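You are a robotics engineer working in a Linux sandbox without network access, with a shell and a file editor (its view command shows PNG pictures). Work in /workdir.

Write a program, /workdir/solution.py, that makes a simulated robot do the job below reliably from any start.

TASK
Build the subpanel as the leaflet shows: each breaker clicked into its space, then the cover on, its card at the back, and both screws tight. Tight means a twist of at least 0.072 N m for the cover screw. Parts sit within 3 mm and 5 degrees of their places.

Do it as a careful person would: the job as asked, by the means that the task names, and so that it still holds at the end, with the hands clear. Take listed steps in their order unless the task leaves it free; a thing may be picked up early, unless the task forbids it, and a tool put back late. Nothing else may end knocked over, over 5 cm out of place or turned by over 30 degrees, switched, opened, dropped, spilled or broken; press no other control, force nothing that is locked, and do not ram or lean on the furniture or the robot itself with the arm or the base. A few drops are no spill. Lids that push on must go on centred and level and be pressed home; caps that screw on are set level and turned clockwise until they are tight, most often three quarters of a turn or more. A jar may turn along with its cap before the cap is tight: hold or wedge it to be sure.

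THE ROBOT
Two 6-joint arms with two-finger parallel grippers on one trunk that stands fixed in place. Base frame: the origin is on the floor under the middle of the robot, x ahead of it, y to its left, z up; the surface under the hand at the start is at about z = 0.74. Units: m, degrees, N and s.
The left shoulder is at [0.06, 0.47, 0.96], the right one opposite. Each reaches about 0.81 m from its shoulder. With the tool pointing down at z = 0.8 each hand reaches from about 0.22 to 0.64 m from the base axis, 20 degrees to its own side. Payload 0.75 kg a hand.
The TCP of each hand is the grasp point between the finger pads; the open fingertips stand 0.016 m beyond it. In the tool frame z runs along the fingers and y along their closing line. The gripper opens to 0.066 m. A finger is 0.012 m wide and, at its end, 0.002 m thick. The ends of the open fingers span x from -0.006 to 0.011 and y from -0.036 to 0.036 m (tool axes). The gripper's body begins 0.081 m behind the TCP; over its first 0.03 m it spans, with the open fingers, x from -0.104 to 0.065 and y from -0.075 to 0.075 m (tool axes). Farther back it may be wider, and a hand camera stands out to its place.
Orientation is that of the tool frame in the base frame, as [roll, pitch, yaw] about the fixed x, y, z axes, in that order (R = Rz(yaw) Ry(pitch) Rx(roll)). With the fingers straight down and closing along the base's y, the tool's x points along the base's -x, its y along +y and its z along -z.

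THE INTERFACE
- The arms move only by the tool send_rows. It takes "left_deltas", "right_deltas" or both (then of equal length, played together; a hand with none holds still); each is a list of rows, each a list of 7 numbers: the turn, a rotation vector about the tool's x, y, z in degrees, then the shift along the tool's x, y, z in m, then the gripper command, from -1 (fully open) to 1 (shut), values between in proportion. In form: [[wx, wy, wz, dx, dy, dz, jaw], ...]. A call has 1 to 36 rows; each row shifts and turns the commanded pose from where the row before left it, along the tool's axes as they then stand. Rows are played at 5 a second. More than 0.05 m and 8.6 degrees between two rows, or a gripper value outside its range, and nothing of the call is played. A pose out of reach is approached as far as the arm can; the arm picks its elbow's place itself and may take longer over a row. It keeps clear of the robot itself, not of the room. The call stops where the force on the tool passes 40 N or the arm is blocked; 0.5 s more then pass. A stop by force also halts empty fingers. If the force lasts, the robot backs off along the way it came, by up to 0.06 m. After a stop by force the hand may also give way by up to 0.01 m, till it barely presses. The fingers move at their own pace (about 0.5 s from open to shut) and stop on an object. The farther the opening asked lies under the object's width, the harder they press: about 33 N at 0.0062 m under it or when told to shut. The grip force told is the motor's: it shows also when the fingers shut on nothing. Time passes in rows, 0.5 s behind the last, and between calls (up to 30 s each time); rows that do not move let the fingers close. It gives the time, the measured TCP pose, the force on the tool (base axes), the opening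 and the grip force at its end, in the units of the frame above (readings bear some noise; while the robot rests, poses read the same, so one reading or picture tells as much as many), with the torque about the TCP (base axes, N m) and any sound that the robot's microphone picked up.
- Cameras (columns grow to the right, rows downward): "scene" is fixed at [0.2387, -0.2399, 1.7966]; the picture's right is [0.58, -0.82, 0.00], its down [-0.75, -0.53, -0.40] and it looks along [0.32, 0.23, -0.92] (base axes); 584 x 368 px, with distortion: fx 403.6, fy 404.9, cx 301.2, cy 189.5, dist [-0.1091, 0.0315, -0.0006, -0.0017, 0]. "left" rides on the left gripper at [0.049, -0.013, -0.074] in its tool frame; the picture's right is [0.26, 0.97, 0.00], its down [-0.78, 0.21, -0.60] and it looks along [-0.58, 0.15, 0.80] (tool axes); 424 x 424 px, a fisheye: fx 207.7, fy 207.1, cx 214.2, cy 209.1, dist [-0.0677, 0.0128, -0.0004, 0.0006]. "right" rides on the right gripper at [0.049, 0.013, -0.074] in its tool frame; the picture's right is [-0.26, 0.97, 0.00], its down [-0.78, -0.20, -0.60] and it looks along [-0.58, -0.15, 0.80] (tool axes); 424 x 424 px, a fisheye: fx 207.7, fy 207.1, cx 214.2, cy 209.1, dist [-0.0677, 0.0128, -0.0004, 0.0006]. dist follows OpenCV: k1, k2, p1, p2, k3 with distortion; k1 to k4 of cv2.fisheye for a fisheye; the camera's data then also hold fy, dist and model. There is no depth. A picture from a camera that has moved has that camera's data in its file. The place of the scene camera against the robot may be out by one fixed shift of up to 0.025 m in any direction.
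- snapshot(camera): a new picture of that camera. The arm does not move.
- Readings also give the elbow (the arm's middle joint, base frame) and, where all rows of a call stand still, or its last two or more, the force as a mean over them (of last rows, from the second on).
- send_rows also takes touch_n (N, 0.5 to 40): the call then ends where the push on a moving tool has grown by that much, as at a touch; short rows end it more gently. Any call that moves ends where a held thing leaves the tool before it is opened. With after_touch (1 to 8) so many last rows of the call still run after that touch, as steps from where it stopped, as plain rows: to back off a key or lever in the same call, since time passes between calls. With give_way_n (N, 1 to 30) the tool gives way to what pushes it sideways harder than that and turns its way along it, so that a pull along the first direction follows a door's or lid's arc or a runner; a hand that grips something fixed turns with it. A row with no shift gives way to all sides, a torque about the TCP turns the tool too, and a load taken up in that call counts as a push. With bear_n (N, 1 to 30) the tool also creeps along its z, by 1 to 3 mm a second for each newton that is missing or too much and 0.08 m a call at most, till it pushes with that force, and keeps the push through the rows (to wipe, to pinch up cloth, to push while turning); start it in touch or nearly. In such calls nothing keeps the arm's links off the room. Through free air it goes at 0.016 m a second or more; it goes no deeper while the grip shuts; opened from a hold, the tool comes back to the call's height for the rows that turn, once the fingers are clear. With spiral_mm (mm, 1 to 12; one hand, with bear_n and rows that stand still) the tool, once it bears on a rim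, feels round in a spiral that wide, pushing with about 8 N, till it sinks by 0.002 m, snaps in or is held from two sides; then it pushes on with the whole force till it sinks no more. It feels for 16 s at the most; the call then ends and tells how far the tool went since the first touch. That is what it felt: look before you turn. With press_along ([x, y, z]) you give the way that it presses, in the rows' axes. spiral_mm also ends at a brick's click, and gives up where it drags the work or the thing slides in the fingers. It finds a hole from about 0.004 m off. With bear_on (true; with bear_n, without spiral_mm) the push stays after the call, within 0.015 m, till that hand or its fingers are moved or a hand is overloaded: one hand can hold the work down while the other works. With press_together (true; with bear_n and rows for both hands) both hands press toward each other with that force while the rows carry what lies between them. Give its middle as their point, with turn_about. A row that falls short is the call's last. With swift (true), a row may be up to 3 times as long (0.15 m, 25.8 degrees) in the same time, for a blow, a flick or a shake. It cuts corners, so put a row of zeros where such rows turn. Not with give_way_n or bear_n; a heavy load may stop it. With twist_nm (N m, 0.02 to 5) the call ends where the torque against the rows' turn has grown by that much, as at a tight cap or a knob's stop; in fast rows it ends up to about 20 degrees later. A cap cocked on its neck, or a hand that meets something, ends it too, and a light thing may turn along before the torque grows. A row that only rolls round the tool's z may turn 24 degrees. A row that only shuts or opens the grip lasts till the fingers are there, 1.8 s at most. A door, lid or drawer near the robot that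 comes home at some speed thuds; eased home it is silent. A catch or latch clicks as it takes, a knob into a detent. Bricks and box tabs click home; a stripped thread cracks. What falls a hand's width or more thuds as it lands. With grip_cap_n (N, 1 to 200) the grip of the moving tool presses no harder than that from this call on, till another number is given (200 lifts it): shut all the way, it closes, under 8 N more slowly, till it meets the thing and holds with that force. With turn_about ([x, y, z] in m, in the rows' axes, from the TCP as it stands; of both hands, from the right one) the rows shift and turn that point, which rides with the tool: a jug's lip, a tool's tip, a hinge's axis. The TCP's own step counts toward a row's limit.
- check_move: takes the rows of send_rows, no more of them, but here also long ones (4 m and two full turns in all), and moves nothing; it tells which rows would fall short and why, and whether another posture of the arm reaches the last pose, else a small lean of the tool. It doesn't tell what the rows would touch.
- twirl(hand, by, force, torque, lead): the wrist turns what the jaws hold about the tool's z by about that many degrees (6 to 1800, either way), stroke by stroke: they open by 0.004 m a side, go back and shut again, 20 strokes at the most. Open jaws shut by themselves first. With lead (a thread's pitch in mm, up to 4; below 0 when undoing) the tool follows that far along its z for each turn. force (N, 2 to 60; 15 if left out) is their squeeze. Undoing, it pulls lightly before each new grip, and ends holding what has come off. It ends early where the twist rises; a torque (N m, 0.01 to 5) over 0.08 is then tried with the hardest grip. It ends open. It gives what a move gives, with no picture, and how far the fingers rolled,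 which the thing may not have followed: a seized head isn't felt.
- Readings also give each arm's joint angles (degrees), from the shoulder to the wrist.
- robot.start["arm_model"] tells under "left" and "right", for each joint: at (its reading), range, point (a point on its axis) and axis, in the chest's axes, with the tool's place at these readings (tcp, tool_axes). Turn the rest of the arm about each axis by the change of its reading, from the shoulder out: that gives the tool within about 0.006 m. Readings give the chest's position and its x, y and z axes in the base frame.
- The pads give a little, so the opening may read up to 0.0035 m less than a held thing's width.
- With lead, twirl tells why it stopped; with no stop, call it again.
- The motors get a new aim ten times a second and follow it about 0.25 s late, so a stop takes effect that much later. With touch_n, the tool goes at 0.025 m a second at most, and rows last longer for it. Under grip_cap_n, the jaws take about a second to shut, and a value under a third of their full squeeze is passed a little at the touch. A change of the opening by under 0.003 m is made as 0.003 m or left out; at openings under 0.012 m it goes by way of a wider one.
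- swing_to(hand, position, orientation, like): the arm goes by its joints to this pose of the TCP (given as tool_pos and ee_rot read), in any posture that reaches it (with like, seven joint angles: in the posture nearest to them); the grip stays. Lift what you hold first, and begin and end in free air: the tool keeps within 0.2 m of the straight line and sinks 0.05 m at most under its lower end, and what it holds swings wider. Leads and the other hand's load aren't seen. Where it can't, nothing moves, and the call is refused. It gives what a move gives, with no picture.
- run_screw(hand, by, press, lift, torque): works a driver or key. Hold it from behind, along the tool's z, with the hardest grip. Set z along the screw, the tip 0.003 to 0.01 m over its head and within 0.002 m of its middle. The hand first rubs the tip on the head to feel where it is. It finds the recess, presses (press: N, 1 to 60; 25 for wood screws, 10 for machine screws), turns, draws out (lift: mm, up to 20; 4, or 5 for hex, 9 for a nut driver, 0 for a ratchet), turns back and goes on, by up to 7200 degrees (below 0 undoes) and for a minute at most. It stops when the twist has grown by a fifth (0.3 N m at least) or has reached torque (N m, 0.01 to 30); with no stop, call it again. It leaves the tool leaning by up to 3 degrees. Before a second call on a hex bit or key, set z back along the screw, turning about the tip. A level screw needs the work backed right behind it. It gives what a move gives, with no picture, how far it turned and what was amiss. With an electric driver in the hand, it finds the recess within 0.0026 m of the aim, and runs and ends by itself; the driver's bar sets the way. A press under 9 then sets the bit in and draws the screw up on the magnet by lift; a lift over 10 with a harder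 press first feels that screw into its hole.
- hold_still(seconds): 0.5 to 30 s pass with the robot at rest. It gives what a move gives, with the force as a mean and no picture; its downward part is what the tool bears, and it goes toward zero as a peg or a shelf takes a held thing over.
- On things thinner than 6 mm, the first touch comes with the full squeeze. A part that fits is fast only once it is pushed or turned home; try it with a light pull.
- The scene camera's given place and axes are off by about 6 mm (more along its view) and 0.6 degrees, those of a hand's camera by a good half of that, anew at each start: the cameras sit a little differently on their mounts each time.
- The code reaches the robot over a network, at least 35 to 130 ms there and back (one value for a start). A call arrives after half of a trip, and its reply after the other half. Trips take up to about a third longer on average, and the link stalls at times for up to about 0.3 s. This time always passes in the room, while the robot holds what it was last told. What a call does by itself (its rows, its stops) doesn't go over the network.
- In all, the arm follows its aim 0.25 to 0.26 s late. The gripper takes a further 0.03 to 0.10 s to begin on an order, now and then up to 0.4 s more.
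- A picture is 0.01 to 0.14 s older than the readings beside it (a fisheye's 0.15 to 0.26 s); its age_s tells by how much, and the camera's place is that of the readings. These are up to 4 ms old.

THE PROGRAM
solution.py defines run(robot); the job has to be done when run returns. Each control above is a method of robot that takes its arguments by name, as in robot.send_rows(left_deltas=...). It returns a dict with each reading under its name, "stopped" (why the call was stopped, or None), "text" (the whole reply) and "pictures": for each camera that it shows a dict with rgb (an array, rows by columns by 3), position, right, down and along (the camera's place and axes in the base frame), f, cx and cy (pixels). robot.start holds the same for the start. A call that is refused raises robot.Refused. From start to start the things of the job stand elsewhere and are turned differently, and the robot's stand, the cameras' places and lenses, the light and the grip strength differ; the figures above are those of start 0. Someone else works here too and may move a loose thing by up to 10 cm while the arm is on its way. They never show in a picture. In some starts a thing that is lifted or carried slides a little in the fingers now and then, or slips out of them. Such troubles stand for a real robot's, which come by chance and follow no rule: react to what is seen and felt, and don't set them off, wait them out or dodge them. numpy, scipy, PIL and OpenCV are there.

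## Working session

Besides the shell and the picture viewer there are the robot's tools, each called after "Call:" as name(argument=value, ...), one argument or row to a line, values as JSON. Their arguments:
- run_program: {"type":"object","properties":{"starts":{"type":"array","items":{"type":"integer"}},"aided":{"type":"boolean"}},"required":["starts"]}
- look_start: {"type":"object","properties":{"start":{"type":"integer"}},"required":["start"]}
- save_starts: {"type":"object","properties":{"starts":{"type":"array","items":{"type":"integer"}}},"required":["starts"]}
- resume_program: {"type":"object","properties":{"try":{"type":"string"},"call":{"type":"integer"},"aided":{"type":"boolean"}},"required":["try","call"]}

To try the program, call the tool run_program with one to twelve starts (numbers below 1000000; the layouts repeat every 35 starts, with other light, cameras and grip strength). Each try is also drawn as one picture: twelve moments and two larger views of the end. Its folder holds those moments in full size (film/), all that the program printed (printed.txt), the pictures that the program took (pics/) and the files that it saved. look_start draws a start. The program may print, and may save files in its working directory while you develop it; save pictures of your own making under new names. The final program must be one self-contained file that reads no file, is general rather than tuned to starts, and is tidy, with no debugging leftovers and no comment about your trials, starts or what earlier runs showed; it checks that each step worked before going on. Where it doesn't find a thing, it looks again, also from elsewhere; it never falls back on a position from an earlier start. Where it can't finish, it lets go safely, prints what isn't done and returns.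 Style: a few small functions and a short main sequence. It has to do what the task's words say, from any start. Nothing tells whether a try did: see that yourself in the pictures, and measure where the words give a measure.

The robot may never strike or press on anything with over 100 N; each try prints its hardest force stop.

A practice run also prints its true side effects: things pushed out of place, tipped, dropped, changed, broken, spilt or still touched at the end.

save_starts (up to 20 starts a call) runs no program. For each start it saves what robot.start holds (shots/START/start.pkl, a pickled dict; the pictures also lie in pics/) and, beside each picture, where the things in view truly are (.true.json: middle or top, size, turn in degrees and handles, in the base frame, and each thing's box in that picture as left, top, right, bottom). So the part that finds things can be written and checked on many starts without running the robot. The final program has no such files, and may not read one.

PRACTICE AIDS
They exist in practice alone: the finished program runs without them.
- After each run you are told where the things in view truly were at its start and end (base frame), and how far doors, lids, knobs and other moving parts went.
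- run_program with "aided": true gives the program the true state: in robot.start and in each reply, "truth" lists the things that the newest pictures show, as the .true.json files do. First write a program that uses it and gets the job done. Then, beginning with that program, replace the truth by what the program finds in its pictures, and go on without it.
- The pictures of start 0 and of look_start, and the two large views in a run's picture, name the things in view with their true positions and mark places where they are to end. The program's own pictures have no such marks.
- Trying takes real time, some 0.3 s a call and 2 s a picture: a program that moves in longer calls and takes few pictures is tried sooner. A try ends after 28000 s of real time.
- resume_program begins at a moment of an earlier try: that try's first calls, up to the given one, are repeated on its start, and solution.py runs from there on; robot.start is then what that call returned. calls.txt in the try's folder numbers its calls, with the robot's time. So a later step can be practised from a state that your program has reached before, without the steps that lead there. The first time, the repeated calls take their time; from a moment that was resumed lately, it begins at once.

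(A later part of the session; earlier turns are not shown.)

```bash
cd /workdir && cat src/g_plan.py src/d_shapes.py src/e_fit.py
```

```text
# ---------------------------------------------------------------- grips, places and ways

LIMITS = np.array([[-120, -80, 12, -135, 12, -168], [120, 68, 160, 135, 122, 168]])
REACH = 0.596
CLEAR_HEIGHT = BENCH + 0.12
TIP = shift(0.003, 0, 0.0165)
TAB = np.array([-49.6, 0, 14.5])
HEAD = 0.0202 * Z
SPOTS = grid(0.26, 0.62, -0.58, 0.49, 0.02).reshape(-1, 3)

Grip = collections.namedtuple("Grip", "frame width opening")


def pinches(tip, toward, closing, width, spare):
    """The two grips, in a thing's frame (mm), whose fingers point one way and close along another."""
    R = np.array([np.cross(closing, toward), closing, toward]).T
    return [Grip(frame(R @ rot(Z, flip), np.divide(tip, 1000)) @ inv(TIP), width / 1000, min(OPEN, (width + spare) / 1000))
            for flip in (0, 180)]


def leaning(tip, closing, tilts, width, spare, onward=0.0):
    """Grips from above that lean about their closing line; the fingers' lowest corner is level with `tip`."""
    grips = []
    for tilt in [s * tilt for tilt in tilts for s in ((1, -1) if tilt else (1,))]:
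        toward = rot(closing, tilt) @ -Z
        grips += pinches(tip + onward * toward * [1, 1, 0] + 6 * norm(toward[:2]) * Z, toward, closing, width, spare)
    return grips


def nose_grips(breaker, tilts):
    """Grips on the ends of a breaker's nose that keep the fingers off its shoulders."""
    half = 1000 * breaker.solid.half[1]
    depth = min(20, half + 5)
    return [grip for tilt in tilts for grip in leaning(
        (60.3 + depth * max(0, np.tan(np.radians(tilt - 70)))) * Z, X, [tilt], 43, 15, depth - half)]


def end_grips(breaker):
    """Grips across a lying breaker's foot and shoulder."""
    side, half = np.sign(breaker.pose[2, 1]), 1000 * breaker.solid.half[1]
    return [grip for tilt in (30, 20, 45, 55) for end in (1, -1) for grip in pinches(
        (end * (24.5 + 6 * np.cos(np.radians(tilt))), side * (half - 17), 29.3),
        rot(Z, -end * side * tilt) @ (-side * Y), Z, 58.5, 8)]


@functools.lru_cache(None)
def tight_grips(solid):
    """Shallow grips from all sides on the driver's handle or on a breaker's nose, ends and sides."""
    if solid is DRIVER:
        return [grip for z, width in ((60, 32), (40, 30), (82, 32), (10, 25)) for roll in (0, 20, -20, 35, -35)
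                for tilt in (0, 25, -25) for toward in [rot(Z, roll) @ rot(Y, tilt) @ -X]
                for grip in pinches(z * Z + 4 * toward, toward, rot(Z, roll) @ Y, width, 10)]
    half, breaker = 1000 * solid.half[1], Thing("breaker", solid, np.eye(4))
    spots = ([(X, 43, (0, y, z)) for y in (6 - half, 0, half - 6) for z in (64, 68)]
             + [(Z, 58.5, (x, y, 29.3)) for x in (-33, -29, 29, 33) for y in (6 - half, 0, half - 6)]
             + [(Y, 2 * half, (x, 0, z)) for x in (-28, 0, 28) for z in (8, 30, 50, 64) if z < 58 or x == 0])
    grips = [grip for closing, width, spot in spots for angle in range(0, 360, 15)
             for toward in [rot(closing, angle) @ np.roll(closing, 1)] for grip in pinches(spot + 4 * toward, toward, closing, width, 11)]
    return sorted((grip for grip in grips if hand_at(grip.frame, grip.width + 0.003).room([breaker]) > 0),
                  key=lambda grip: norm(grip.frame[:3, 3] - solid.middle))


def grips_for(thing):
    """The ways to hold a thing, the best first."""
    if thing.name == "driver":
        return [grip for roll in (0, 20, -20) for tilt in (0, 20, -20, 40, -40) for toward in [rot(Z, roll) @ rot(Y, tilt) @ -X]
                for grip in pinches(60 * Z + (6 - abs(roll) / 10) * toward, toward, rot(Z, roll) @ Y, 32, 13)]
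    if thing.name == "cover":
        return (leaning(TAB, X, (25, 10, 40, 55), 10.6, 20) + leaning(TAB, Y, (25, 10, 40, 55), 42, 18))
    if thing.name == "screw" and upright(thing):
        return [grip for yaw in range(0, 360, 20) for grip in screw_grips(43, yaw)]
    if thing.name == "screw":
        tilts = (90, 70, 110) if on_cover(thing) else (43, 65, 90, 112, 120, 125, 130, 135, 33, 38)
        return [grip._replace(frame=shift(*HEAD) @ frame(rot(thing.pose[2, :3], skew)) @ shift(*-HEAD) @ grip.frame)
                for skew in (0, 12, -12, 25, -25, 45, -45, 65, -65) for tilt in tilts for grip in screw_grips(tilt)] + end_to_end(thing)
    sides = [grip for x in (0, 22, -22) for tilt in range(-135, 136, 15) for toward in [rot(Y, tilt) @ -Z]
             for grip in pinches((x, 0, 38) + 5 * toward, toward, Y, 2000 * thing.solid.half[1], 16)]
    standing, lying = nose_grips(thing, (0, 20, 35, 50)) + sides, nose_grips(thing, (55, 65, 75, 90)) + end_grips(thing)
    return [grip for grip in (lying + standing if abs(thing.pose[2, 1]) > 0.7 else standing + lying)
            if grip.frame[:3, 2] @ thing.pose[2, :3] < -0.45]


def screw_grips(tilt, yaw=0):
    """Grips on a screw's head with the fingers' corners; at tilt 0 they would point along the screw."""
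    toward, closing = rot(Z, yaw) @ rot(Y, -tilt) @ -Z, rot(Z, yaw) @ Y
    return pinches(1000 * HEAD + 3.2 * toward + 3.2 * np.sign(90 - tilt) * np.cross(closing, toward), toward, closing, 7.9, 14)


def end_to_end(screw):
    """Grips on both ends of a lying screw, for one that lies along something."""
    down = -screw.pose[2, :3]
    closing = unit(Z - down[2] * down)
    return [grip for aside in (0, 3, -3, 5, -5) for tilt in (0, 20, -20) for grip in pinches(
        11 * Z + (2.7 - abs(tilt) / 10) * down + aside * np.cross(closing, down), rot(closing, tilt) @ down, closing, 22, 10)]


def reaches(arm, M, spare=0):
    """Whether the arm reaches a tool frame with so many mm and degrees to spare."""
    if not 0.25 < stretch(arm.hand, M) < REACH - spare / 1000 or M[0, 3] - WRIST * M[0, 2] < 0.14:
        return False
    q = arm.joints_for(M)
    return (q > LIMITS[0] + spare).all() and (q < LIMITS[1] - spare).all()


def backed(M, distance):
    return M @ shift(0, 0, -distance)


def raised(hand, M, height):
    """A tool frame lifted, and drawn toward the shoulder if the arm is too short for that."""
    wrist = M[:3, 3] - WRIST * M[:3, 2] + height * Z - SHOULDER[hand]
    pull = min(0, np.sqrt(REACH ** 2 - wrist[2] ** 2) / norm(wrist[:2]) - 1)
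    return shift(*(pull * wrist[:2]), height) @ M


def can_grip(arm, thing, grip, others, margin=0.003):
    """Whether the open hand reaches this grip and has room on its way to it."""
    M = thing.pose @ grip.frame
    if not (reaches(arm, M) and reaches(arm, backed(M, 0.035), -3)) or hand_at(M, grip.opening).lowest < BENCH - 0.001:
        return False
    if any(norm(gap(M, F) * POSE_WEIGHT) < 10 for F in arm.blocked):
        return False
    M = lifted(M, 0.004 * (thing.name == "screw"))
    ways = [M, backed(M, 0.035), raised(arm.hand, M, 0.04), raised(arm.hand, backed(M, 0.035), 0.04)]
    return all(hand_at(F, grip.opening).room(others, margin) >= margin for F in ways)


def overhead(arm, M, load, things):
    """A tool frame moved up, and back from the leaflet, till the hand and its load clear everything."""
    for _ in range(20):
        parts = [hand_at(M, OPEN)] + [thing.at(M @ inv(grip.frame)) for thing, grip in load]
        short = CLEAR_HEIGHT - min(part.lowest for part in parts)
        near = [thing.name for thing in things if short < 0.001 and thing.room(parts, 0.02) < 0.02]
        if short < 0.001 and not near:
            break
        inward = 0.015 * unit((SHOULDER[arm.hand] - M[:3, 3]) * [1, 1, 0])
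        M = shift(*inward) @ M if "leaflet" in near else raised(arm.hand, M, max(short, 0.01 * bool(near)))
    return M


def route(arm, M, load, things):
    """Joint angles from where the arm is, up, across and down to a tool frame."""
    def joints(F):
        return np.clip(arm.joints_for(F), LIMITS[0] - 3, LIMITS[1] + 3)
    A, B = overhead(arm, arm.tool, load, things), overhead(arm, M, load, things)
    count = int(abs((joints(B) - joints(A)) / [5, 5, 5, 7, 7, 8]).max()) + 2
    across = [overhead(arm, forward(arm.hand, q + arm.error[:6]), load, things)
              for q in np.linspace(joints(A), joints(B), count)[1:]]
    return [joints(F) for F in between(arm.tool, A, 0.02) + across + between(B, M, 0.015)]


def vantages(arm, point, distance, things):
    """Tool frames clear of everything from which the hand's camera sees a point well, the best first."""
    for farther, lean, slant, roll in itertools.product((0, 0.03, 0.06, 0.1), (5, 20, 35, 50), (0, -20, 20), (0, -70, 70, -140, 140)):
        M = pointing(arm.hand, point, lean, slant, roll)
        camera = M @ arm.mount
        sight_line = unit(camera[:3, 2] - 0.5 * camera[:3, 1])
        M[:3, 3] += point - (distance + farther) * sight_line - camera[:3, 3]
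        hand = hand_at(M, OPEN)
        if reaches(arm, M, 3) and hand.lowest > BENCH + 0.02 and hand.room(things) > 0.015:
            yield M


def free_spots(others, home):
    """Spots on the bench, the roomy ones near `home` first."""
    room = np.min([other.solid.distance(apply(inv(other.pose), SPOTS + 0.005 * Z)) for other in others], axis=0)
    order = np.argsort(0.2 * norm(SPOTS[:, :2] - home, axis=1) - np.minimum(room, 0.08))
    return SPOTS[order][room[order] > 0.03]


def strain(arm, M):
    """How far the arm is from an easy posture, and its camera from looking down."""
    return abs(arm.joints_for(M)[3:] - [0, 65, 0]) @ [1, 0.7, 0.15] + 40 * (M @ arm.mount)[2, 2]


def find_place(arm, thing, grip, up, others, spots, good, keep_out):
    """A place on the bench where this arm can set the thing down, and that `good` accepts."""
    turned = [resting(thing, np.zeros(3), yaw, up) for yaw in range(0, 360, 15)]
    tools = np.array([option.pose @ grip.frame for option in turned])
    if hand_at(tools[0], grip.opening).lowest < BENCH - 0.001:
        return None
    wrists = tools[:, :3, 3] - WRIST * tools[:, :3, 2] - SHOULDER[arm.hand]
    for spot in spots * [1, 1, 0]:
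        places = [turned[k].at(shift(*spot) @ turned[k].pose)
                  for k in np.flatnonzero(norm(wrists + spot, axis=1) < REACH - 0.015)]
        places = [place for place in places if reaches(arm, place.pose @ grip.frame, 12)]
        for place in sorted(places, key=lambda option: strain(arm, option.pose @ grip.frame)):
            if place.room(others + keep_out, 0.02) >= 0.02 and can_grip(arm, place, grip, others, 0.01) and good(place):
                return place
    return None


def in_the_way(things, thing, goal, margin):
    """Those things that the thing would come too close to as it slides to a goal."""
    steps = [thing.at(pose) for pose in between(thing.pose, goal, 0.02, 5)]
    return [other for other in things if other.room(steps) < min(margin, other.room([thing]) - 0.002)]


def zone(things):
    """The convex space that these things take up."""
    corners = np.vstack([apply(thing.pose, thing.solid.corners) for thing in things])
    return Thing("zone", Solid([("zone", 1000 * corners[ConvexHull(corners).vertices])], 12), np.eye(4))


# ---------------------------------------------------------------- shapes (sizes in mm; x to the back, y to the left)

PAINTS = {"wood": (190, 160, 110), "dark": (59, 57, 52), "white": (207, 200, 174), "steel": (145, 146, 137),
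          "floor": (70, 65, 55), "black": (27, 24, 21), "metal": (105, 100, 90), "copper": (110, 65, 35),
          "orange": (209, 122, 63), "red": (170, 62, 54), "blue": (62, 95, 145), "yellow": (175, 132, 40),
          "green": (54, 109, 61), "pine": (200, 155, 95)}
PAINT = {name: number for number, name in enumerate(PAINTS)}
HIDDEN = len(PAINTS)
MURKY = [PAINT["dark"], PAINT["floor"], PAINT["black"]]


def block(paint, x, y, z):
    """A box; each extent is a pair of limits or a half size."""
    return paint, list(itertools.product(*[(-e, e) if np.isscalar(e) else e for e in (x, y, z)]))


def rod(paint, radii, heights, y=0):
    angles = np.radians(np.arange(0, 360, 30))
    return paint, [(r * np.cos(a), y + r * np.sin(a), z) for a in angles for r, z in np.broadcast(radii, heights)]


class Solid:
    """A union of convex parts, with points along their edges."""

    def __init__(self, parts, spacing=3):
        self.parts, planes, points, tangents = parts, [], [], []
        for _, corners in parts:
            hull = ConvexHull(np.array(corners) / 1000)
            planes.append(np.unique(hull.equations.round(6) + 0.0, axis=0))
            for facet, (others, ends) in enumerate(zip(hull.neighbors, hull.simplices)):
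                for k, other in enumerate(others):
                    if other > facet and hull.equations[facet, :3] @ hull.equations[other, :3] < 0.999:
                        a, b = hull.points[np.delete(ends, k)]
                        count = max(1, round(1000 * norm(b - a) / spacing))
                        points.append(a + (b - a) * (np.arange(count)[:, None] + 0.5) / count)
                        tangents.append(np.tile(unit(b - a), (count, 1)))
        self.planes = np.vstack(planes)
        self.starts = np.cumsum([0] + [len(p) for p in planes[:-1]])
        self.paints = np.array([PAINT.get(paint, HIDDEN) for paint, _ in parts])
        self.corners = np.vstack([corners for _, corners in parts]) / 1000
        self.middle = (self.corners.min(0) + self.corners.max(0)) / 2
        self.half = self.corners.max(0) - self.middle
        self.radius = norm(self.corners - self.middle, axis=1).max()
        outside = self.distance(np.vstack(points)) > -1e-4
        self.points, self.tangents = np.vstack(points)[outside], np.vstack(tangents)[outside]
        mix = np.random.default_rng(0).dirichlet
        self.inner = np.vstack([mix(np.full(len(corners), 2 / len(corners)), 40) @ corners for _, corners in parts]) / 1000
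        self.shell = np.vstack([self.corners, self.points[::max(1, round(12 / spacing))]])

    def distance(self, points):
        heights = points @ self.planes[:, :3].T + self.planes[:, 3]
        return np.maximum.reduceat(heights, self.starts, axis=1).min(1)

    def cast(self, origins, rays):
        """How far each ray goes till it hits, and the paint there."""
        speed = rays @ self.planes[:, :3].T + 1e-12
        t = -(origins @ self.planes[:, :3].T + self.planes[:, 3]) / speed
        enter = np.maximum.reduceat(np.where(speed < 0, t, 0), self.starts, axis=1)
        leave = np.minimum.reduceat(np.where(speed > 0, t, np.inf), self.starts, axis=1)
        enter[enter >= leave] = np.inf
        return enter.min(1), self.paints[enter.argmin(1)]


def breaker_solid(colour):
    w = 25 if colour == "green" else 12.3
    return Solid([block("dark", 35.5, w - 2, (0, 14)), block("dark", 37.1, w, (14, 58.5)),
                  block("dark", 21.5, w - 0.2, (58.5, 70.6)), block("white", 20.6, w + 0.2, (23.5, 48.8)),
                  block(colour, (-16.7, -3.6), w - 3.5, (70.6, 81)), block(colour, (23.1, 36.7), w - 1.6, (57, 58.8))])


BOSS, RIM, SHEET = 122, 74, 11.5
LID = shift(0, 0, 0.0645)
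SPACES = 25.4 * (3.5 - np.arange(8))
BOX = Solid([block("floor", 79, 134, (0, 3)), block("black", 40.3, 104, (3, 18.5))]
            + [block("steel", (77.2 * s, 79.7 * s), 134.5, (0, RIM)) for s in (1, -1)]
            + [block("steel", 79.7, (132 * s, 134.5 * s), (0, RIM)) for s in (1, -1)]
            + [rod("steel", 10.2, (RIM - 3, RIM), y=BOSS * s) for s in (1, -1)]
            + [rod("dark", 2, (RIM - 3, RIM + 0.1), y=BOSS * s) for s in (1, -1)]
            + [block("copper", (15.3, 30.2), (y - 2.3, y + 2.3), (17, 24)) for y in SPACES], 4)
COVER = Solid([block("steel", (23 * s, 83.2 * s), 138.4, (9.6, SHEET)) for s in (1, -1)]
              + [block("steel", 24, (102.2 * s, 138.4 * s), (9.6, SHEET)) for s in (1, -1)]
              + [block("steel", (81.5 * s, 83.2 * s), 138.4, (0, 9.6)) for s in (1, -1)]
              + [block("steel", 83.2, (136.7 * s, 138.4 * s), (0, 9.6)) for s in (1, -1)]
              + [block("white", (29.9, 66.3), 102.2, (10, SHEET + 0.2)),
                 block("orange", (-66.3, -36.8), (-110, -50.4), (10, SHEET + 0.2)),
                 block("dark", (-54.9, -44.3), 21, (SHEET, 31.5))]
              + [block("dark", 3, (BOSS * s - 3, BOSS * s + 3), (10, SHEET + 0.1)) for s in (1, -1)], 4)
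SCREW = Solid([rod("metal", 2, (0, 18.5)), rod("metal", 4.3, (18.5, 22))], 1)
SCREW_FILL = np.array([point for point in itertools.product(np.arange(-3.5, 4), np.arange(-3.5, 4), np.arange(1, 22, 2))
                       if np.hypot(*point[:2]) < (4.3 if point[2] > 18.5 else 2)]) / 1000
HOLDER = Solid([block("pine", 19, 40, (0, 19))] + [rod("dark", 2, (15, 19.1), y=20 * s) for s in (1, -1)])
DRIVER = Solid([rod("metal", 2.9, (-102, -5)), rod("orange", (10, 12.8, 12.2), (-5, 0, 19.5)),
                rod("dark", (12.2, 15.1, 16.2, 16.3), (19.5, 36, 52, 85)), rod("orange", (16.3, 14.8, 8), (85, 96, 102))], 5)
LEAFLET = Solid([("white", [(x, y, z) for x, z in ((0, 0), (0, 3), (190, 265), (193, 0)) for y in (-210, 210)])], 10)
STAND = Solid([block("stand", (-100, 185), 700, (700, 860))], 40)
UNKNOWN = Solid([block("unknown", 110, 110, (0, 130))], 40)
COLOURS = ("green", "red", "blue", "yellow")
SOLIDS = {"box": BOX, "cover": COVER, "driver": DRIVER, "leaflet": LEAFLET, "screw": SCREW,
          **{colour: breaker_solid(colour) for colour in COLOURS}}


def hole(side):
    """Where in the box a screw's hole meets the cover's face."""
    return LID @ shift(0, side * BOSS / 1000, SHEET / 1000)


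def finger_parts(opening, grown=0.0):
    sections = ((16.5 + grown, 6, 2), (-50, 30, 24), (-75, 30, 24))
    return [("hand", [(3 + a * (half + grown), s * (opening / 2 + b), z) for z, half, thick in sections
                      for a in (1, -1) for b in (-grown, thick + grown)]) for s in (1, -1)]


@functools.lru_cache(None)
def fingers(opening):
    """What the fingers may hide, in the tool frame."""
    return Solid(finger_parts(opening, 1.5), 20)


@functools.lru_cache(None)
def hand_solid(opening):
    """The fingers as they are and the rest of the hand with 5 mm to spare, in the tool frame."""
    housing = [(x, y, z) for x, z in ((-110, -112), (-99, -87), (-70, -83), (-35, -90), (-35, -130), (-82, -142))
               for y in (-27, 27)]
    return Solid(finger_parts(opening) + [block("hand", (-40, 38), 80, (-130, -72)), ("hand", housing),
                                          block("hand", (30, 70), 32, (-115, -70)),
                                          block("hand", 42, 42, (-240, -130))], 9)


class Thing:
    def __init__(self, name, solid, pose):
        self.name, self.solid, self.pose = name, solid, pose

    @property
    def middle(self):
        return apply(self.pose, self.solid.middle)

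    @property
    def lowest(self):
        return (self.solid.corners @ self.pose[2, :3]).min() + self.pose[2, 3]

    def at(self, pose):
        return Thing(self.name, self.solid, pose)

    def room(self, others, enough=0.03):
        """The least distance to any of the others, up to `enough`."""
        for other in others:
            if norm(self.middle - other.middle) < self.solid.radius + other.solid.radius + enough:
                for a, b in ((self, other), (other, self)):
                    points = apply(inv(b.pose) @ a.pose, a.solid.shell)
                    points = points[(abs(points - b.solid.middle) < b.solid.half + enough).all(1)]
                    enough = min(enough, b.solid.distance(points).min()) if len(points) else enough
        return enough


def hand_at(M, opening):
    return Thing("hand", hand_solid(round(opening * 1000)), M)


# ---------------------------------------------------------------- fitting shapes to pictures

TONE = np.array([[1 / 3, 1 / 3, 1 / 3], [2, 0, -2], [-1, 2, -1]], np.float32).T
ON_BENCH = np.array([0.02, 0.02, 0.0004, 0.3, 0.3, 20])
LYING = np.array([0.003, 0.003, 1e-5, 0.01, 0.01, 10])
IN_HAND = np.array([0.004, 0.0008, 0.004, 1, 8, 1])


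def tone(rgb):
    """Log brightness and two log colour contrasts."""
    return np.log(np.asarray(rgb, np.float32) + 20) @ TONE


TONES = tone(list(PAINTS.values()) + [(0, 0, 0)])


def trace(view, rays, things):
    """Depth, paint and owner (-1: the bench) of what these rays of a view should meet."""
    eye = view.camera[:3, 3]
    depth = (BENCH - eye[2]) / np.minimum(rays[:, 2], -1e-3)
    x, y, _ = (eye + rays * depth[:, None]).T
    paint = np.where((x > 0.18) & (x < 1.1) & (y > -0.85) & (y < 0.75), PAINT["wood"], HIDDEN)
    owner = np.full(len(rays), -1)
    for number, thing in enumerate(things + [Thing("hand", fingers(round(view.opening * 1000)), view.tool)]):
        near = np.flatnonzero(norm(np.cross(rays, thing.middle - eye), axis=1) < thing.solid.radius)
        if len(near):
            t, hit = thing.solid.cast(apply(inv(thing.pose), eye), rays[near] @ thing.pose[:3, :3])
            first = t < depth[near]
            depth[near[first]], paint[near[first]], owner[near[first]] = t[first], hit[first], number
    paint[(rays @ view.camera[:3, 2] < 0.53) | (rays @ view.tool[:3, 2] < 0.25)] = HIDDEN
    return depth, paint, owner


def outline(thing, view, others):
    """The thing's edge points where the paint changes in this view: points, normals in the picture, contrasts."""
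    points, tangents = apply(thing.pose, thing.solid.points), thing.solid.tangents @ thing.pose[:3, :3].T
    away = points - view.camera[:3, 3]
    across = np.cross(unit(away), tangents)
    (d1, p1, o1), (d2, p2, o2) = (trace(view, unit(away + s * unit(across)), [thing] + others) for s in (1e-4, -1e-4))
    keep = (p1 != p2) & (np.maximum(p1, p2) < HIDDEN) & (abs(np.minimum(d1, d2) - norm(away, axis=1)) < 0.002)
    keep &= ((o1 == 0) | (o2 == 0)) & (norm(across, axis=1) > 0.3) & ~(np.isin(p1, MURKY) & np.isin(p2, MURKY))
    uv = view.pixels(points[keep])
    along = unit(view.pixels(points[keep] + 1e-4 * tangents[keep]) - uv)
    side = view.pixels(points[keep] + 1e-4 * across[keep]) - uv
    return points[keep], unit(side - along * (side * along).sum(1, keepdims=True)), (TONES[p1] - TONES[p2])[keep]


def edge_strength(view, uv, normals, contrasts, offsets):
    """How much of the expected contrast shows at each offset along each normal."""
    steps = np.arange(offsets[0] - 3, offsets[-1] + 3.1, 0.5)
    profile = sample(view.tones, uv[:, None] + steps[:, None] * normals[:, None])
    profile = np.einsum("nkc,nc->nk", profile, contrasts) / ((contrasts ** 2).sum(1, keepdims=True) + 0.05)
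    kernel = (steps[:, None] - offsets) * np.exp(-(steps[:, None] - offsets) ** 2 / 2)
    return np.clip(profile @ (2.6 * kernel / abs(kernel).sum(0)), 0, 1.5)


def refine(thing, views, others=(), loose=ON_BENCH, about=None, reach=(10, 4, 3)):
    """Moves a thing's pose till its edges lie on those in the views; gives the share of them that was found."""
    about = shift(*thing.middle) if about is None else about
    start, x, found = inv(about) @ thing.pose, np.zeros(6), np.zeros(1)
    others = [other for other in others if other is not thing]
    for pixels in reach:
        offsets, strength, J = np.arange(-pixels, pixels + 0.1, 0.5), [], []
        for view in views:
            points, normals, contrasts = outline(thing, view, others)
            if len(points) > 3:
                uv, own = view.pixels(points), apply(inv(thing.pose), points)
                strength.append(edge_strength(view, uv, normals, contrasts, offsets))
                moved = [view.pixels(apply(about @ nudged(np.eye(4), x + d) @ start, own)) for d in np.eye(6) * 1e-4]
                J.append(((moved - uv) * normals).sum(2).T * 1e4)
        if not J:
            return 0.0
        strength, J, dx = np.vstack(strength) ** 2, np.vstack(J), np.zeros(6)
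        for width in np.geomspace(pixels / 2, 1, 14):
            belief = strength * np.exp(-((offsets - (J @ dx)[:, None]) / width) ** 2 / 2)
            found = belief.sum(1) / (belief.sum(1) + 0.4)
            weighted = J.T * found * min(1, 60 / len(J)) / width ** 2 * 4
            dx = np.linalg.solve(weighted @ J + np.diag(loose ** -2.0),
                                 weighted @ (belief @ offsets / (belief.sum(1) + 1e-9)) - x / loose ** 2)
        x = x + dx
        thing.pose = about @ nudged(np.eye(4), x) @ start
    return found.mean()
```

```bash
cd /workdir && cat src/f_find.py src/f_hunt.py
```

```text
# ---------------------------------------------------------------- finding things

# For each paint: its usual tone, the spread of that, and how much warmer it looks in the shade.
LOOKS = {"wood": (5.0, 0.98, 0.17, 0.6, 0.17, 0.08, 0.4), "pine": (5.1, 1.24, 0.17, 0.3, 0.07, 0.05, 0.6),
         "dark": (4.1, 0.2, 0.04, 0.5, 0.22, 0.1, 0), "white": (5.45, 0.27, 0.09, 0.35, 0.2, 0.08, 0),
         "steel": (5.0, 0.05, 0.06, 0.55, 0.2, 0.08, 0), "floor": (4.4, 0.25, 0.07, 0.6, 0.22, 0.1, 0),
         "black": (3.6, 0.25, 0.03, 0.45, 0.3, 0.12, 0), "metal": (4.7, 0.5, 0.09, 0.8, 0.25, 0.1, 0.5),
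         "copper": (4.2, 1.1, 0.0, 0.6, 0.5, 0.15, 0), "orange": (4.75, 2.2, 0.1, 0.7, 0.5, 0.17, 0),
         "red": (4.5, 1.7, -0.62, 0.9, 0.6, 0.22, 0), "blue": (4.6, -1.2, -0.05, 0.9, 0.5, 0.12, 0),
         "yellow": (4.8, 2.1, 0.68, 0.9, 0.7, 0.22, 0), "green": (4.5, -0.05, 0.88, 0.8, 0.35, 0.33, 0)}
LOOK = np.array([LOOKS[name] for name in PAINTS], np.float32)
UPS = {"driver": [X], **{colour: [Z, -Y, Y, X, -X] for colour in COLOURS}}


def likeness(tones, paint):
    """How well tones fit a paint, from 0 to 1."""
    miss = tones - LOOK[paint, :3]
    miss[..., 1] += LOOK[paint, 6] * miss[..., 0]
    miss /= LOOK[paint, 3:6]
    return np.minimum(1, np.exp(0.5 - 0.5 * np.einsum("...c,...c", miss, miss)))


def sight(view, points):
    """How well a view shows upward faces at these points."""
    away = view.camera[:3, 3] - points
    square = np.einsum("...c,...c", away, away)
    return sample(view.clear, view.pixels(points)) * np.maximum(away[..., 2], 0) ** 4 / square ** 3


def resting(thing, spot, yaw, up=None):
    """The thing on the bench at a spot, turned by `yaw`; `up` is the direction in its own frame that points up."""
    R = thing.pose[:3, :3] if up is None else Rotation.align_vectors([Z], [up])[0].as_matrix()
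    placed = thing.at(frame(rot(Z, yaw) @ R))
    return placed.at(shift(*(spot - placed.middle)[:2], BENCH - placed.lowest) @ placed.pose)


def top_side(thing):
    """Where that side of a thing points which would be on top if it came to rest."""
    return max((thing.pose[:3, :3] @ up for up in UPS.get(thing.name, [Z])), key=Z.dot)


def astray(thing):
    """Whether a thing lies on or against another, and not flat on the bench."""
    return thing.lowest > BENCH + 0.003 or top_side(thing)[2] < 0.998


def probes(thing, cell):
    """For each paint that shows from above, points that have it; the wood right around the thing counts too."""
    reach = thing.solid.radius + 5 * cell
    points = grid(-reach, reach, -reach, reach, cell / 2, 1.2)
    depth, paint = thing.solid.cast(apply(inv(thing.pose), points.reshape(-1, 3)), -thing.pose[2:3, :3])
    height, paint = (1.2 - depth).reshape(points.shape[:2]), paint.reshape(points.shape[:2])
    low = abs(height - BENCH) < 0.09
    away = cv2.distanceTransform(np.uint8(~low), cv2.DIST_L2, 3)
    paint = np.where(low, paint, np.where((away > 3) & (away < 8) & np.isinf(height), PAINT["wood"], HIDDEN))
    points[..., 2] = np.where(low, height, BENCH)
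    groups = {}
    for number in np.unique(paint[paint < HIDDEN]):
        inner = cv2.erode(np.uint8(paint == number), np.ones((3, 3)))
        if inner.sum() >= 4:
            groups[number] = np.random.default_rng(0).permutation(points[inner > 0])[:36 if inner.sum() > 99 else 8]
    return groups


class Scan:
    """Maps of the paints that several views show at each height over a part of the bench."""

    def __init__(self, views, area, cell):
        self.views, self.cell, self.points = views, cell, grid(*area, cell).astype(np.float32)
        self.level = functools.lru_cache(None)(self.level)

    def level(self, number):
        points = self.points + np.float32(1.5 * self.cell * number * Z)
        maps, total = np.zeros((HIDDEN,) + points.shape[:2], np.float32), np.full(points.shape[:2], 0.1)
        for view in self.views:
            weight = sight(view, points)
            seen = weight > 0.3
            if seen.any():
                tones = sample(view.tones, view.pixels(points))[seen]
                maps[:, seen] += likeness(tones, np.arange(HIDDEN)[:, None]) * weight[seen]
                total[seen] += weight[seen]
        return np.float32(maps / total)

    def candidates(self, sought):
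        """The likely poses of a thing, best first."""
        found, (rows, columns, _) = [], self.points.shape
        for up in UPS.get(sought.name, [Z]):
            thing = resting(sought, np.zeros(3), 0, up)
            groups, pad = probes(thing, self.cell), int(thing.solid.radius / self.cell) + 8
            padded = functools.lru_cache(None)(lambda level, paint: np.pad(self.level(level)[paint], pad))
            best, angle = np.zeros((2, rows, columns), np.float32)
            limit = 45 if thing.name in ("box", "leaflet") else 180
            for yaw in np.arange(-limit, limit, min(15, 130 * self.cell / thing.solid.radius)):
                score = np.ones_like(best)
                for paint, points in groups.items():
                    cells = np.round((points @ rot(Z, yaw).T - BENCH * Z) / self.cell / [1, 1, 1.5]).astype(int)
                    score *= 0.05 + sum(padded(k, paint)[pad + i:pad + i + rows, pad + j:pad + j + columns]
                                        for i, j, k in cells) / len(cells)
                angle[score > best], best = yaw, np.maximum(best, score)
            for i, j in np.argwhere((best == cv2.dilate(best, np.ones((9, 9)))) & (best > 0.15 ** len(groups))):
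                found.append((best[i, j] ** (1 / len(groups)), self.points[i, j], angle[i, j], thing))
        return (resting(thing, spot, yaw) for _, spot, yaw, thing in sorted(found, key=lambda hit: -hit[0]))


def agreement(thing, views, others):
    """How well the views show each of the thing's paints where it should be, from 0 to 1."""
    points, total, weight = apply(thing.pose, thing.solid.inner), np.zeros(HIDDEN + 1), np.zeros(HIDDEN + 1)
    for view in views:
        away = points - view.camera[:3, 3]
        _, paint, owner = trace(view, unit(away), [thing] + [other for other in others if other is not thing])
        own = (owner == 0) & (paint < HIDDEN)
        if own.any():
            near = 1 / norm(away[own], axis=1) ** 3
            np.add.at(total, paint[own], near * likeness(sample(view.tones, view.pixels(points[own])), paint[own]))
            np.add.at(weight, paint[own], near)
    shown = weight > 0.01 * weight.sum()
    return np.average(total[shown] / weight[shown], weights=weight[shown] ** 0.25) if shown.any() else 0.0


def best_views(thing, views, count=6):
    points = apply(thing.pose, thing.solid.inner)
    return sorted(views, key=lambda view: -sight(view, points).mean())[:count]


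def from_above(views, points, measure, sharpness=1):
    """A map of some measure of the tones that the views show at these points."""
    points, total, weight = np.float32(points), 0, 0.1 ** sharpness
    for view in views:
        seen = sight(view, points)[..., None] ** sharpness
        total, weight = total + seen * measure(sample(view.tones, view.pixels(points))), weight + seen
    return np.float32(total / weight)


def fit(thing, views, others, **options):
    """Refines a thing's pose and tells how well it then matches the views, from 0 to 1."""
    return refine(thing, views, others, **options) * agreement(thing, views, others)


def covered(point, things, margin=0.008):
    return any((abs(apply(inv(thing.pose), point) - thing.solid.middle) < thing.solid.half + margin).all()
               for thing in things)


def find_things(views, sought, before):
    """As many as it can of the sought things, where these views show them. Box and leaflet may be hidden where they were."""
    scan, found = Scan(views, AREA, 0.004), []
    for group in (["box"], ["cover"], ["leaflet"], COLOURS, ["driver"]):
        missing = [thing.name for thing in sought if thing.name in group]
        options = [thing.at(thing.pose) for thing in before if thing.name in missing and not astray(thing)]
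        for name, thing in {thing.name: thing for thing in sought if thing.name in group}.items():
            if name == "leaflet":
                options += itertools.islice((option for option in scan.candidates(thing) if option.room(found) > 0), 10)
            else:
                options += itertools.islice(scan.candidates(thing), 3 * missing.count(name) + 2)
        options = [option for option in options if not covered(option.middle, found)]
        reach = (24, 12, 4) if "leaflet" in group else (10, 4)
        scores = [fit(option, best_views(option, views), found, reach=reach) for option in options]
        for k in np.argsort(scores)[::-1]:
            if scores[k] > 0.2 and options[k].name in missing and not covered(options[k].middle, found):
                found.append(options[k])
                missing.remove(options[k].name)
        found += [thing for thing in before if thing.name in missing and thing.name in ("box", "leaflet")]
    for thing in found:
        refine(thing, best_views(thing, views), found, reach=(4, 3))
    return found


def find_holder(views, things, area, cell=0.0015):
    """The screws' wooden holder: a dark hole with the four edges of a block around it."""
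    points = grid(*area, cell, BENCH + 0.019)
    tones = from_above(views, points, lambda tones: tones, 2)
    ring = cv2.circle(np.zeros((9, 9), np.uint8), (4, 4), 4, 1)
    dots = (cv2.erode(tones[..., 0], ring) - tones[..., 0]) * (cv2.blur(tones[..., 1], (9, 9)) > 0.6)
    run = np.linspace(-0.8, 0.8, 15)[:, None]
    sides = np.array([[(HOLDER.half + out) * (a * X + b * Y + run * (b * X + a * Y)) for out in (-0.002, 0.002)]
                      for a, b in ((1, 0), (-1, 0), (0, 1), (0, -1))])
    best = (0.1, [])
    for i, j in np.argwhere((dots == cv2.dilate(dots, np.ones((9, 9)))) & (dots > 0.3)):
        for yaw in range(0, 360, 3) if not covered(points[i, j], things) else ():
            pose = frame(rot(Z, yaw), points[i, j]) @ shift(0, 0.02, -0.019)
            seen = sample(tones, (apply(pose, sides) - points[0, 0])[..., 1::-1] / cell)
            edges = np.prod(norm(np.median(seen[:, 0] - seen[:, 1], axis=1), axis=1) + 0.02) ** 0.25
            best = max(best, (edges * dots[i, j], [Thing("holder", HOLDER, pose)]), key=lambda hit: hit[0])
    return best[1]


def find_screws(views, things, area, cell=0.00125):
    """Whatever may be a screw, the likeliest first: grey bars on the bench and grey heads over the holder's holes."""
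    def greyness(tones):
        return np.clip(3.65 - 0.3 * tones[..., :1] - 2 * tones[..., 1:2], 0, 1)
    points, offsets = grid(*area, cell, BENCH + 0.003), grid(*[-18 * cell, 18.5 * cell] * 2, cell)
    level = from_above(views, points, greyness)[..., 0]
    best, angle = np.zeros((2,) + level.shape, np.float32)
    for yaw in range(0, 180, 10):
        local, score = (offsets @ rot(Z, yaw))[..., :2], 1
        beyond = abs(local) - [0.01, 0.0025]
        for axis, sign in itertools.product((0, 1), (1, -1)):
            band = (sign * local[..., axis] >= 0) & (beyond[..., 1 - axis] < 0)
            inner, outer = (band & (abs(beyond[..., axis] - at) < 0.004) for at in (-0.004, 0.006))
            score = np.minimum(score, cv2.filter2D(level, -1, np.float32(inner / inner.sum() - outer / outer.sum())))
        angle[score > best], best = yaw, np.maximum(best, score)
    found = [(best[i, j], resting(Thing("screw", SCREW, frame(rot(Y, 82))), points[i, j], angle[i, j]))
             for i, j in np.argwhere((best == cv2.dilate(best, np.ones((15, 15)))) & (best > 0.22))
             if not covered(points[i, j], things, 0.005)]
    for holder, side in itertools.product([thing for thing in things if thing.name == "holder"], (1, -1)):
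        screw = Thing("screw", SCREW, holder.pose @ shift(0, 0.02 * side, 0.009))
        found.append((from_above(views, apply(screw.pose, SCREW.inner[40:]), greyness).mean() - 0.3, screw))
    return [screw for _, screw in sorted(found, key=lambda hit: -hit[0])]


def upright(thing):
    return thing.pose[2, 2] > 0.9


def on_cover(screw):
    return screw.lowest > BENCH + 0.03


def as_metal(view):
    """A view that shows nothing but how metallic each pixel looks."""
    plain = copy.copy(view)
    plain.tones = TONES[PAINT["wood"]] + view.metal[..., None] * (TONES[PAINT["metal"]] - TONES[PAINT["wood"]])
    return plain


def over_steel(view, box):
    """A view in which metal is whatever shows fine contrast where the bare cover should be."""
    pixels = np.stack(np.meshgrid(*[np.arange(0.5, n, 2) for n in view.rgb.shape[1::-1]]), -1)
    steel = trace(view, view.rays(pixels).reshape(-1, 3), [box])[1].reshape(pixels.shape[:2]) == PAINT["steel"]
    steel = cv2.resize(cv2.erode(np.uint8(steel), np.ones((5, 5))), view.rgb.shape[1::-1])
    light, plain = view.tones[..., 0].copy(), copy.copy(view)
    contrast = cv2.GaussianBlur(abs(cv2.GaussianBlur(light, (0, 0), 0.8) - cv2.medianBlur(np.uint8(40 * light), 15) / 40), (0, 0), 1)
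    plain.metal = np.float32(np.where(steel, np.clip((contrast - 0.04) / 0.12, 0, 1), 0.25))
    return plain


def fit_screw(screw, views, others, turns):
    """Moves a screw, turned by one of these angles, onto the metal in the views; tells how well it then matches."""
    def cover(pose, own, moves):
        return np.mean([sample(view.metal, view.pixels(apply(pose, own) + moves)).mean(1) for view in views], axis=0)
    ends = [] if upright(screw) else [np.array([0.003 * Y, -0.003 * Y, 0 * Y]) + z * Z for z in (-0.006, 0.029)]
    for span, yaws in ((0.003 if upright(screw) else 0.008, [0] if upright(screw) else turns), (0.0012, range(-8, 9, 2))):
        moves, best = grid(*[-span, 1.01 * span] * 2, span / 6, 0).reshape(-1, 1, 3), (-1, None)
        for yaw in yaws:
            pose = shift(*screw.middle) @ frame(rot(Z, yaw)) @ shift(*-screw.middle) @ screw.pose
            share = cover(pose, SCREW_FILL, moves) - 0.5 * sum(cover(pose, end, moves) for end in ends)
            best = max(best, (share.max(), shift(*moves[share.argmax(), 0]) @ pose), key=lambda hit: hit[0])
        screw.pose = best[1]
    if on_cover(screw):
        return min(cover(screw.pose, SCREW_FILL[SCREW_FILL[:, 2] // 0.0075 == third], np.zeros((1, 1, 3)))[0] for third in range(3))
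    refine(screw, [as_metal(view) for view in views], others, LYING, reach=(3, 2))
    return best[0]


def find_on_cover(views, box, side):
    """The screw, lying or standing near one of the cover's holes, that fits the views best; and how well it does."""
    views, lying = [over_steel(view, box) for view in views], lifted(resting(Thing("screw", SCREW, frame(rot(Y, 82))), np.zeros(3), 0).pose, -BENCH)
    poses = ([shift(*spot) @ lying for spot in grid(-0.048, 0.05, -0.012, 0.013, 0.012, 0).reshape(-1, 3)]
             + [shift(*spot) for spot in grid(-0.012, 0.013, -0.012, 0.013, 0.006, 0).reshape(-1, 3)])
    screws = [Thing("screw", SCREW, box.pose @ hole(side) @ pose) for pose in poses]
    return max(((fit_screw(screw, views, [box], range(0, 360, 15)) * (screw.room([box]) > -0.002), screw) for screw in screws),
               key=lambda hit: hit[0])


# ---------------------------------------------------------------- finding a part that lies anyhow

FREE = np.array([0.006, 0.006, 0.006, 8, 8, 8])
BEARINGS = unit(np.array([v for v in itertools.product(range(-2, 3), repeat=3) if np.abs(v).max() == 2], float))


class Surprise:
    """What a view shows that the known things don't explain: for each paint, the log odds that a pixel has it instead."""

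    def __init__(self, view, things):
        pixels = np.stack(np.meshgrid(*[np.arange(1.0, n, 3) for n in view.rgb.shape[1::-1]]), -1)
        depth, paint, owner = (a.reshape(pixels.shape[:2]) for a in trace(view, view.rays(pixels).reshape(-1, 3), things))
        known = (paint < HIDDEN) & ~np.isin(owner, [k for k, thing in enumerate(things) if thing.name == "leaflet"])
        fits = np.log(0.1 + likeness(sample(view.tones, pixels)[..., None, :], np.arange(HIDDEN)))
        nearby = cv2.dilate(np.uint8(paint[..., None] == np.arange(HIDDEN)), np.ones((3, 3)))
        self.odds = (fits - np.where(nearby, fits, -2.3).max(-1, keepdims=True)) * known[..., None]
        self.view, self.depth = view, depth * known

    def at(self, points, paints):
        """The odds for these paints at these points, weighted by how large they show."""
        u, v = np.moveaxis(np.clip(self.view.pixels(points) / 3, 0, np.array(self.depth.shape[::-1]) - 1).astype(int), -1, 0)
        away = norm(points - self.view.camera[:3, 3], axis=-1)
        return self.odds[v, u, paints] * (away < self.depth[v, u] + 0.004) / (away ** 2 + 0.01)


@functools.lru_cache(None)
def aspects(solid):
    """For each bearing, points of a solid that show from there, their paints and the area that they cover."""
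    screen, found = grid(*[-solid.radius, solid.radius] * 2, solid.radius / 30, 2 * solid.radius).reshape(-1, 3), []
    for bearing in BEARINGS:
        origins = solid.middle + Rotation.align_vectors([bearing], [Z])[0].apply(screen)
        depth, paint = solid.cast(origins, -bearing[None])
        hits = np.flatnonzero(np.isfinite(depth))
        some = hits[np.linspace(0, len(hits) - 1, 89).astype(int)]
        found.append((origins[some] - depth[some, None] * bearing, paint[some], len(hits)))
    return [np.array(column) for column in zip(*found)]


def evidence(solid, turns, middles, surprises):
    """How much better each of these poses of a solid explains the views."""
    (points, paints, areas), R, total = aspects(solid), turns.as_matrix(), 0
    for surprise in surprises:
        k = (np.einsum("ni,nij->nj", surprise.view.camera[:3, 3] - middles, R) @ BEARINGS.T).argmax(1)
        shown = (points[k] - solid.middle) @ R.transpose(0, 2, 1) + middles[:, None]
        total = total + areas[k] * surprise.at(shown, paints[k]).mean(1)
    return total


def guesses(solid, surprises, cells, chance, count=2000):
    """Random poses of a solid, each with a point of one of its paints in a cell where the views agree on that paint."""
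    points, paints, _ = aspects(solid)
    for paint in np.unique(paints):
        votes = sum(np.clip(surprise.at(cells, paint), -10, 20) for surprise in surprises)
        anchors = cells[np.argsort(-votes)[(600 * chance.random(count) ** 3).astype(int)]]
        turns = Rotation.random(count, chance)
        yield turns, anchors - turns.apply(chance.choice(points[paints == paint], count) - solid.middle)


def search(part, views, things, spot, cell=0.005):
    """The pose near a spot, clear of the known things, in which a part explains the views best; and how well it fits."""
    chance, solid, surprises = np.random.default_rng(), part.solid, [Surprise(view, things) for view in views]
    area = np.repeat(spot[:2], 2) + [-0.17, 0.17] * 2
    cells = np.stack([grid(*area, cell, height) for height in BENCH + cell * np.arange(-1, 32)], 2)
    taken = (cells[..., 2] < BENCH) | np.array([np.any([thing.solid.distance(apply(inv(thing.pose), row.reshape(-1, 3))) < 0
                                                        for thing in things], 0) for row in cells]).reshape(cells.shape[:3])

    def rated(turns, middles):
        inner = (solid.inner[::3] - solid.middle) @ turns.as_matrix().transpose(0, 2, 1) + middles[:, None]
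        index = np.clip(np.round((inner - cells[0, 0, 0]) / cell).astype(int), 0, np.array(taken.shape) - 1)
        clash = taken[tuple(np.moveaxis(index, -1, 0))].mean(1) + (part.name == "cover") * (turns.apply(Z)[:, 2] < 0.3)
        return (evidence(solid, turns, middles, surprises) + 2e4) * np.exp(-3 * clash)
    turns, middles = zip(*guesses(solid, surprises, cells[~taken], chance))
    turns, middles = Rotation.concatenate(turns), np.vstack(middles)
    scores = rated(turns, middles)
    for count, size in zip(np.geomspace(300, 6, 36).astype(int), np.geomspace(0.4, 0.04, 36)):
        parents = np.argsort(-scores)[:count].repeat(1 + 900 // count).reshape(count, -1)
        steps = size * chance.normal(size=parents.shape + (6,)) * chance.random(parents.shape + (1,))
        steps[:, 0] = 0
        turns = Rotation.from_rotvec(steps.reshape(-1, 6)[:, 3:]) * turns[parents.ravel()]
        middles = middles[parents.ravel()] + 0.03 * steps.reshape(-1, 6)[:, :3]
        scores = rated(turns, middles)
        best = scores.reshape(count, -1).argmax(1) + parents.shape[1] * np.arange(count)
        turns, middles, scores = turns[best], middles[best], scores[best]
    options = [part.at(frame(R, middle - R @ solid.middle)) for R, middle in zip(turns.as_matrix(), middles)]
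    log("search", scores.round())
    match, best = max(((fit(option, views, things, loose=FREE), option) for option in options), key=lambda hit: hit[0])
    if part.name == "driver":
        best.pose = best.pose @ frame(rot(Z, heading(best.pose[2])))
    flat = resting(best.at(frame(Rotation.align_vectors([Z], [top_side(best)])[0].as_matrix()) @ best.pose), best.middle, 0)
    return match, flat if fit(flat, views, things) > 0.9 * match else best
```

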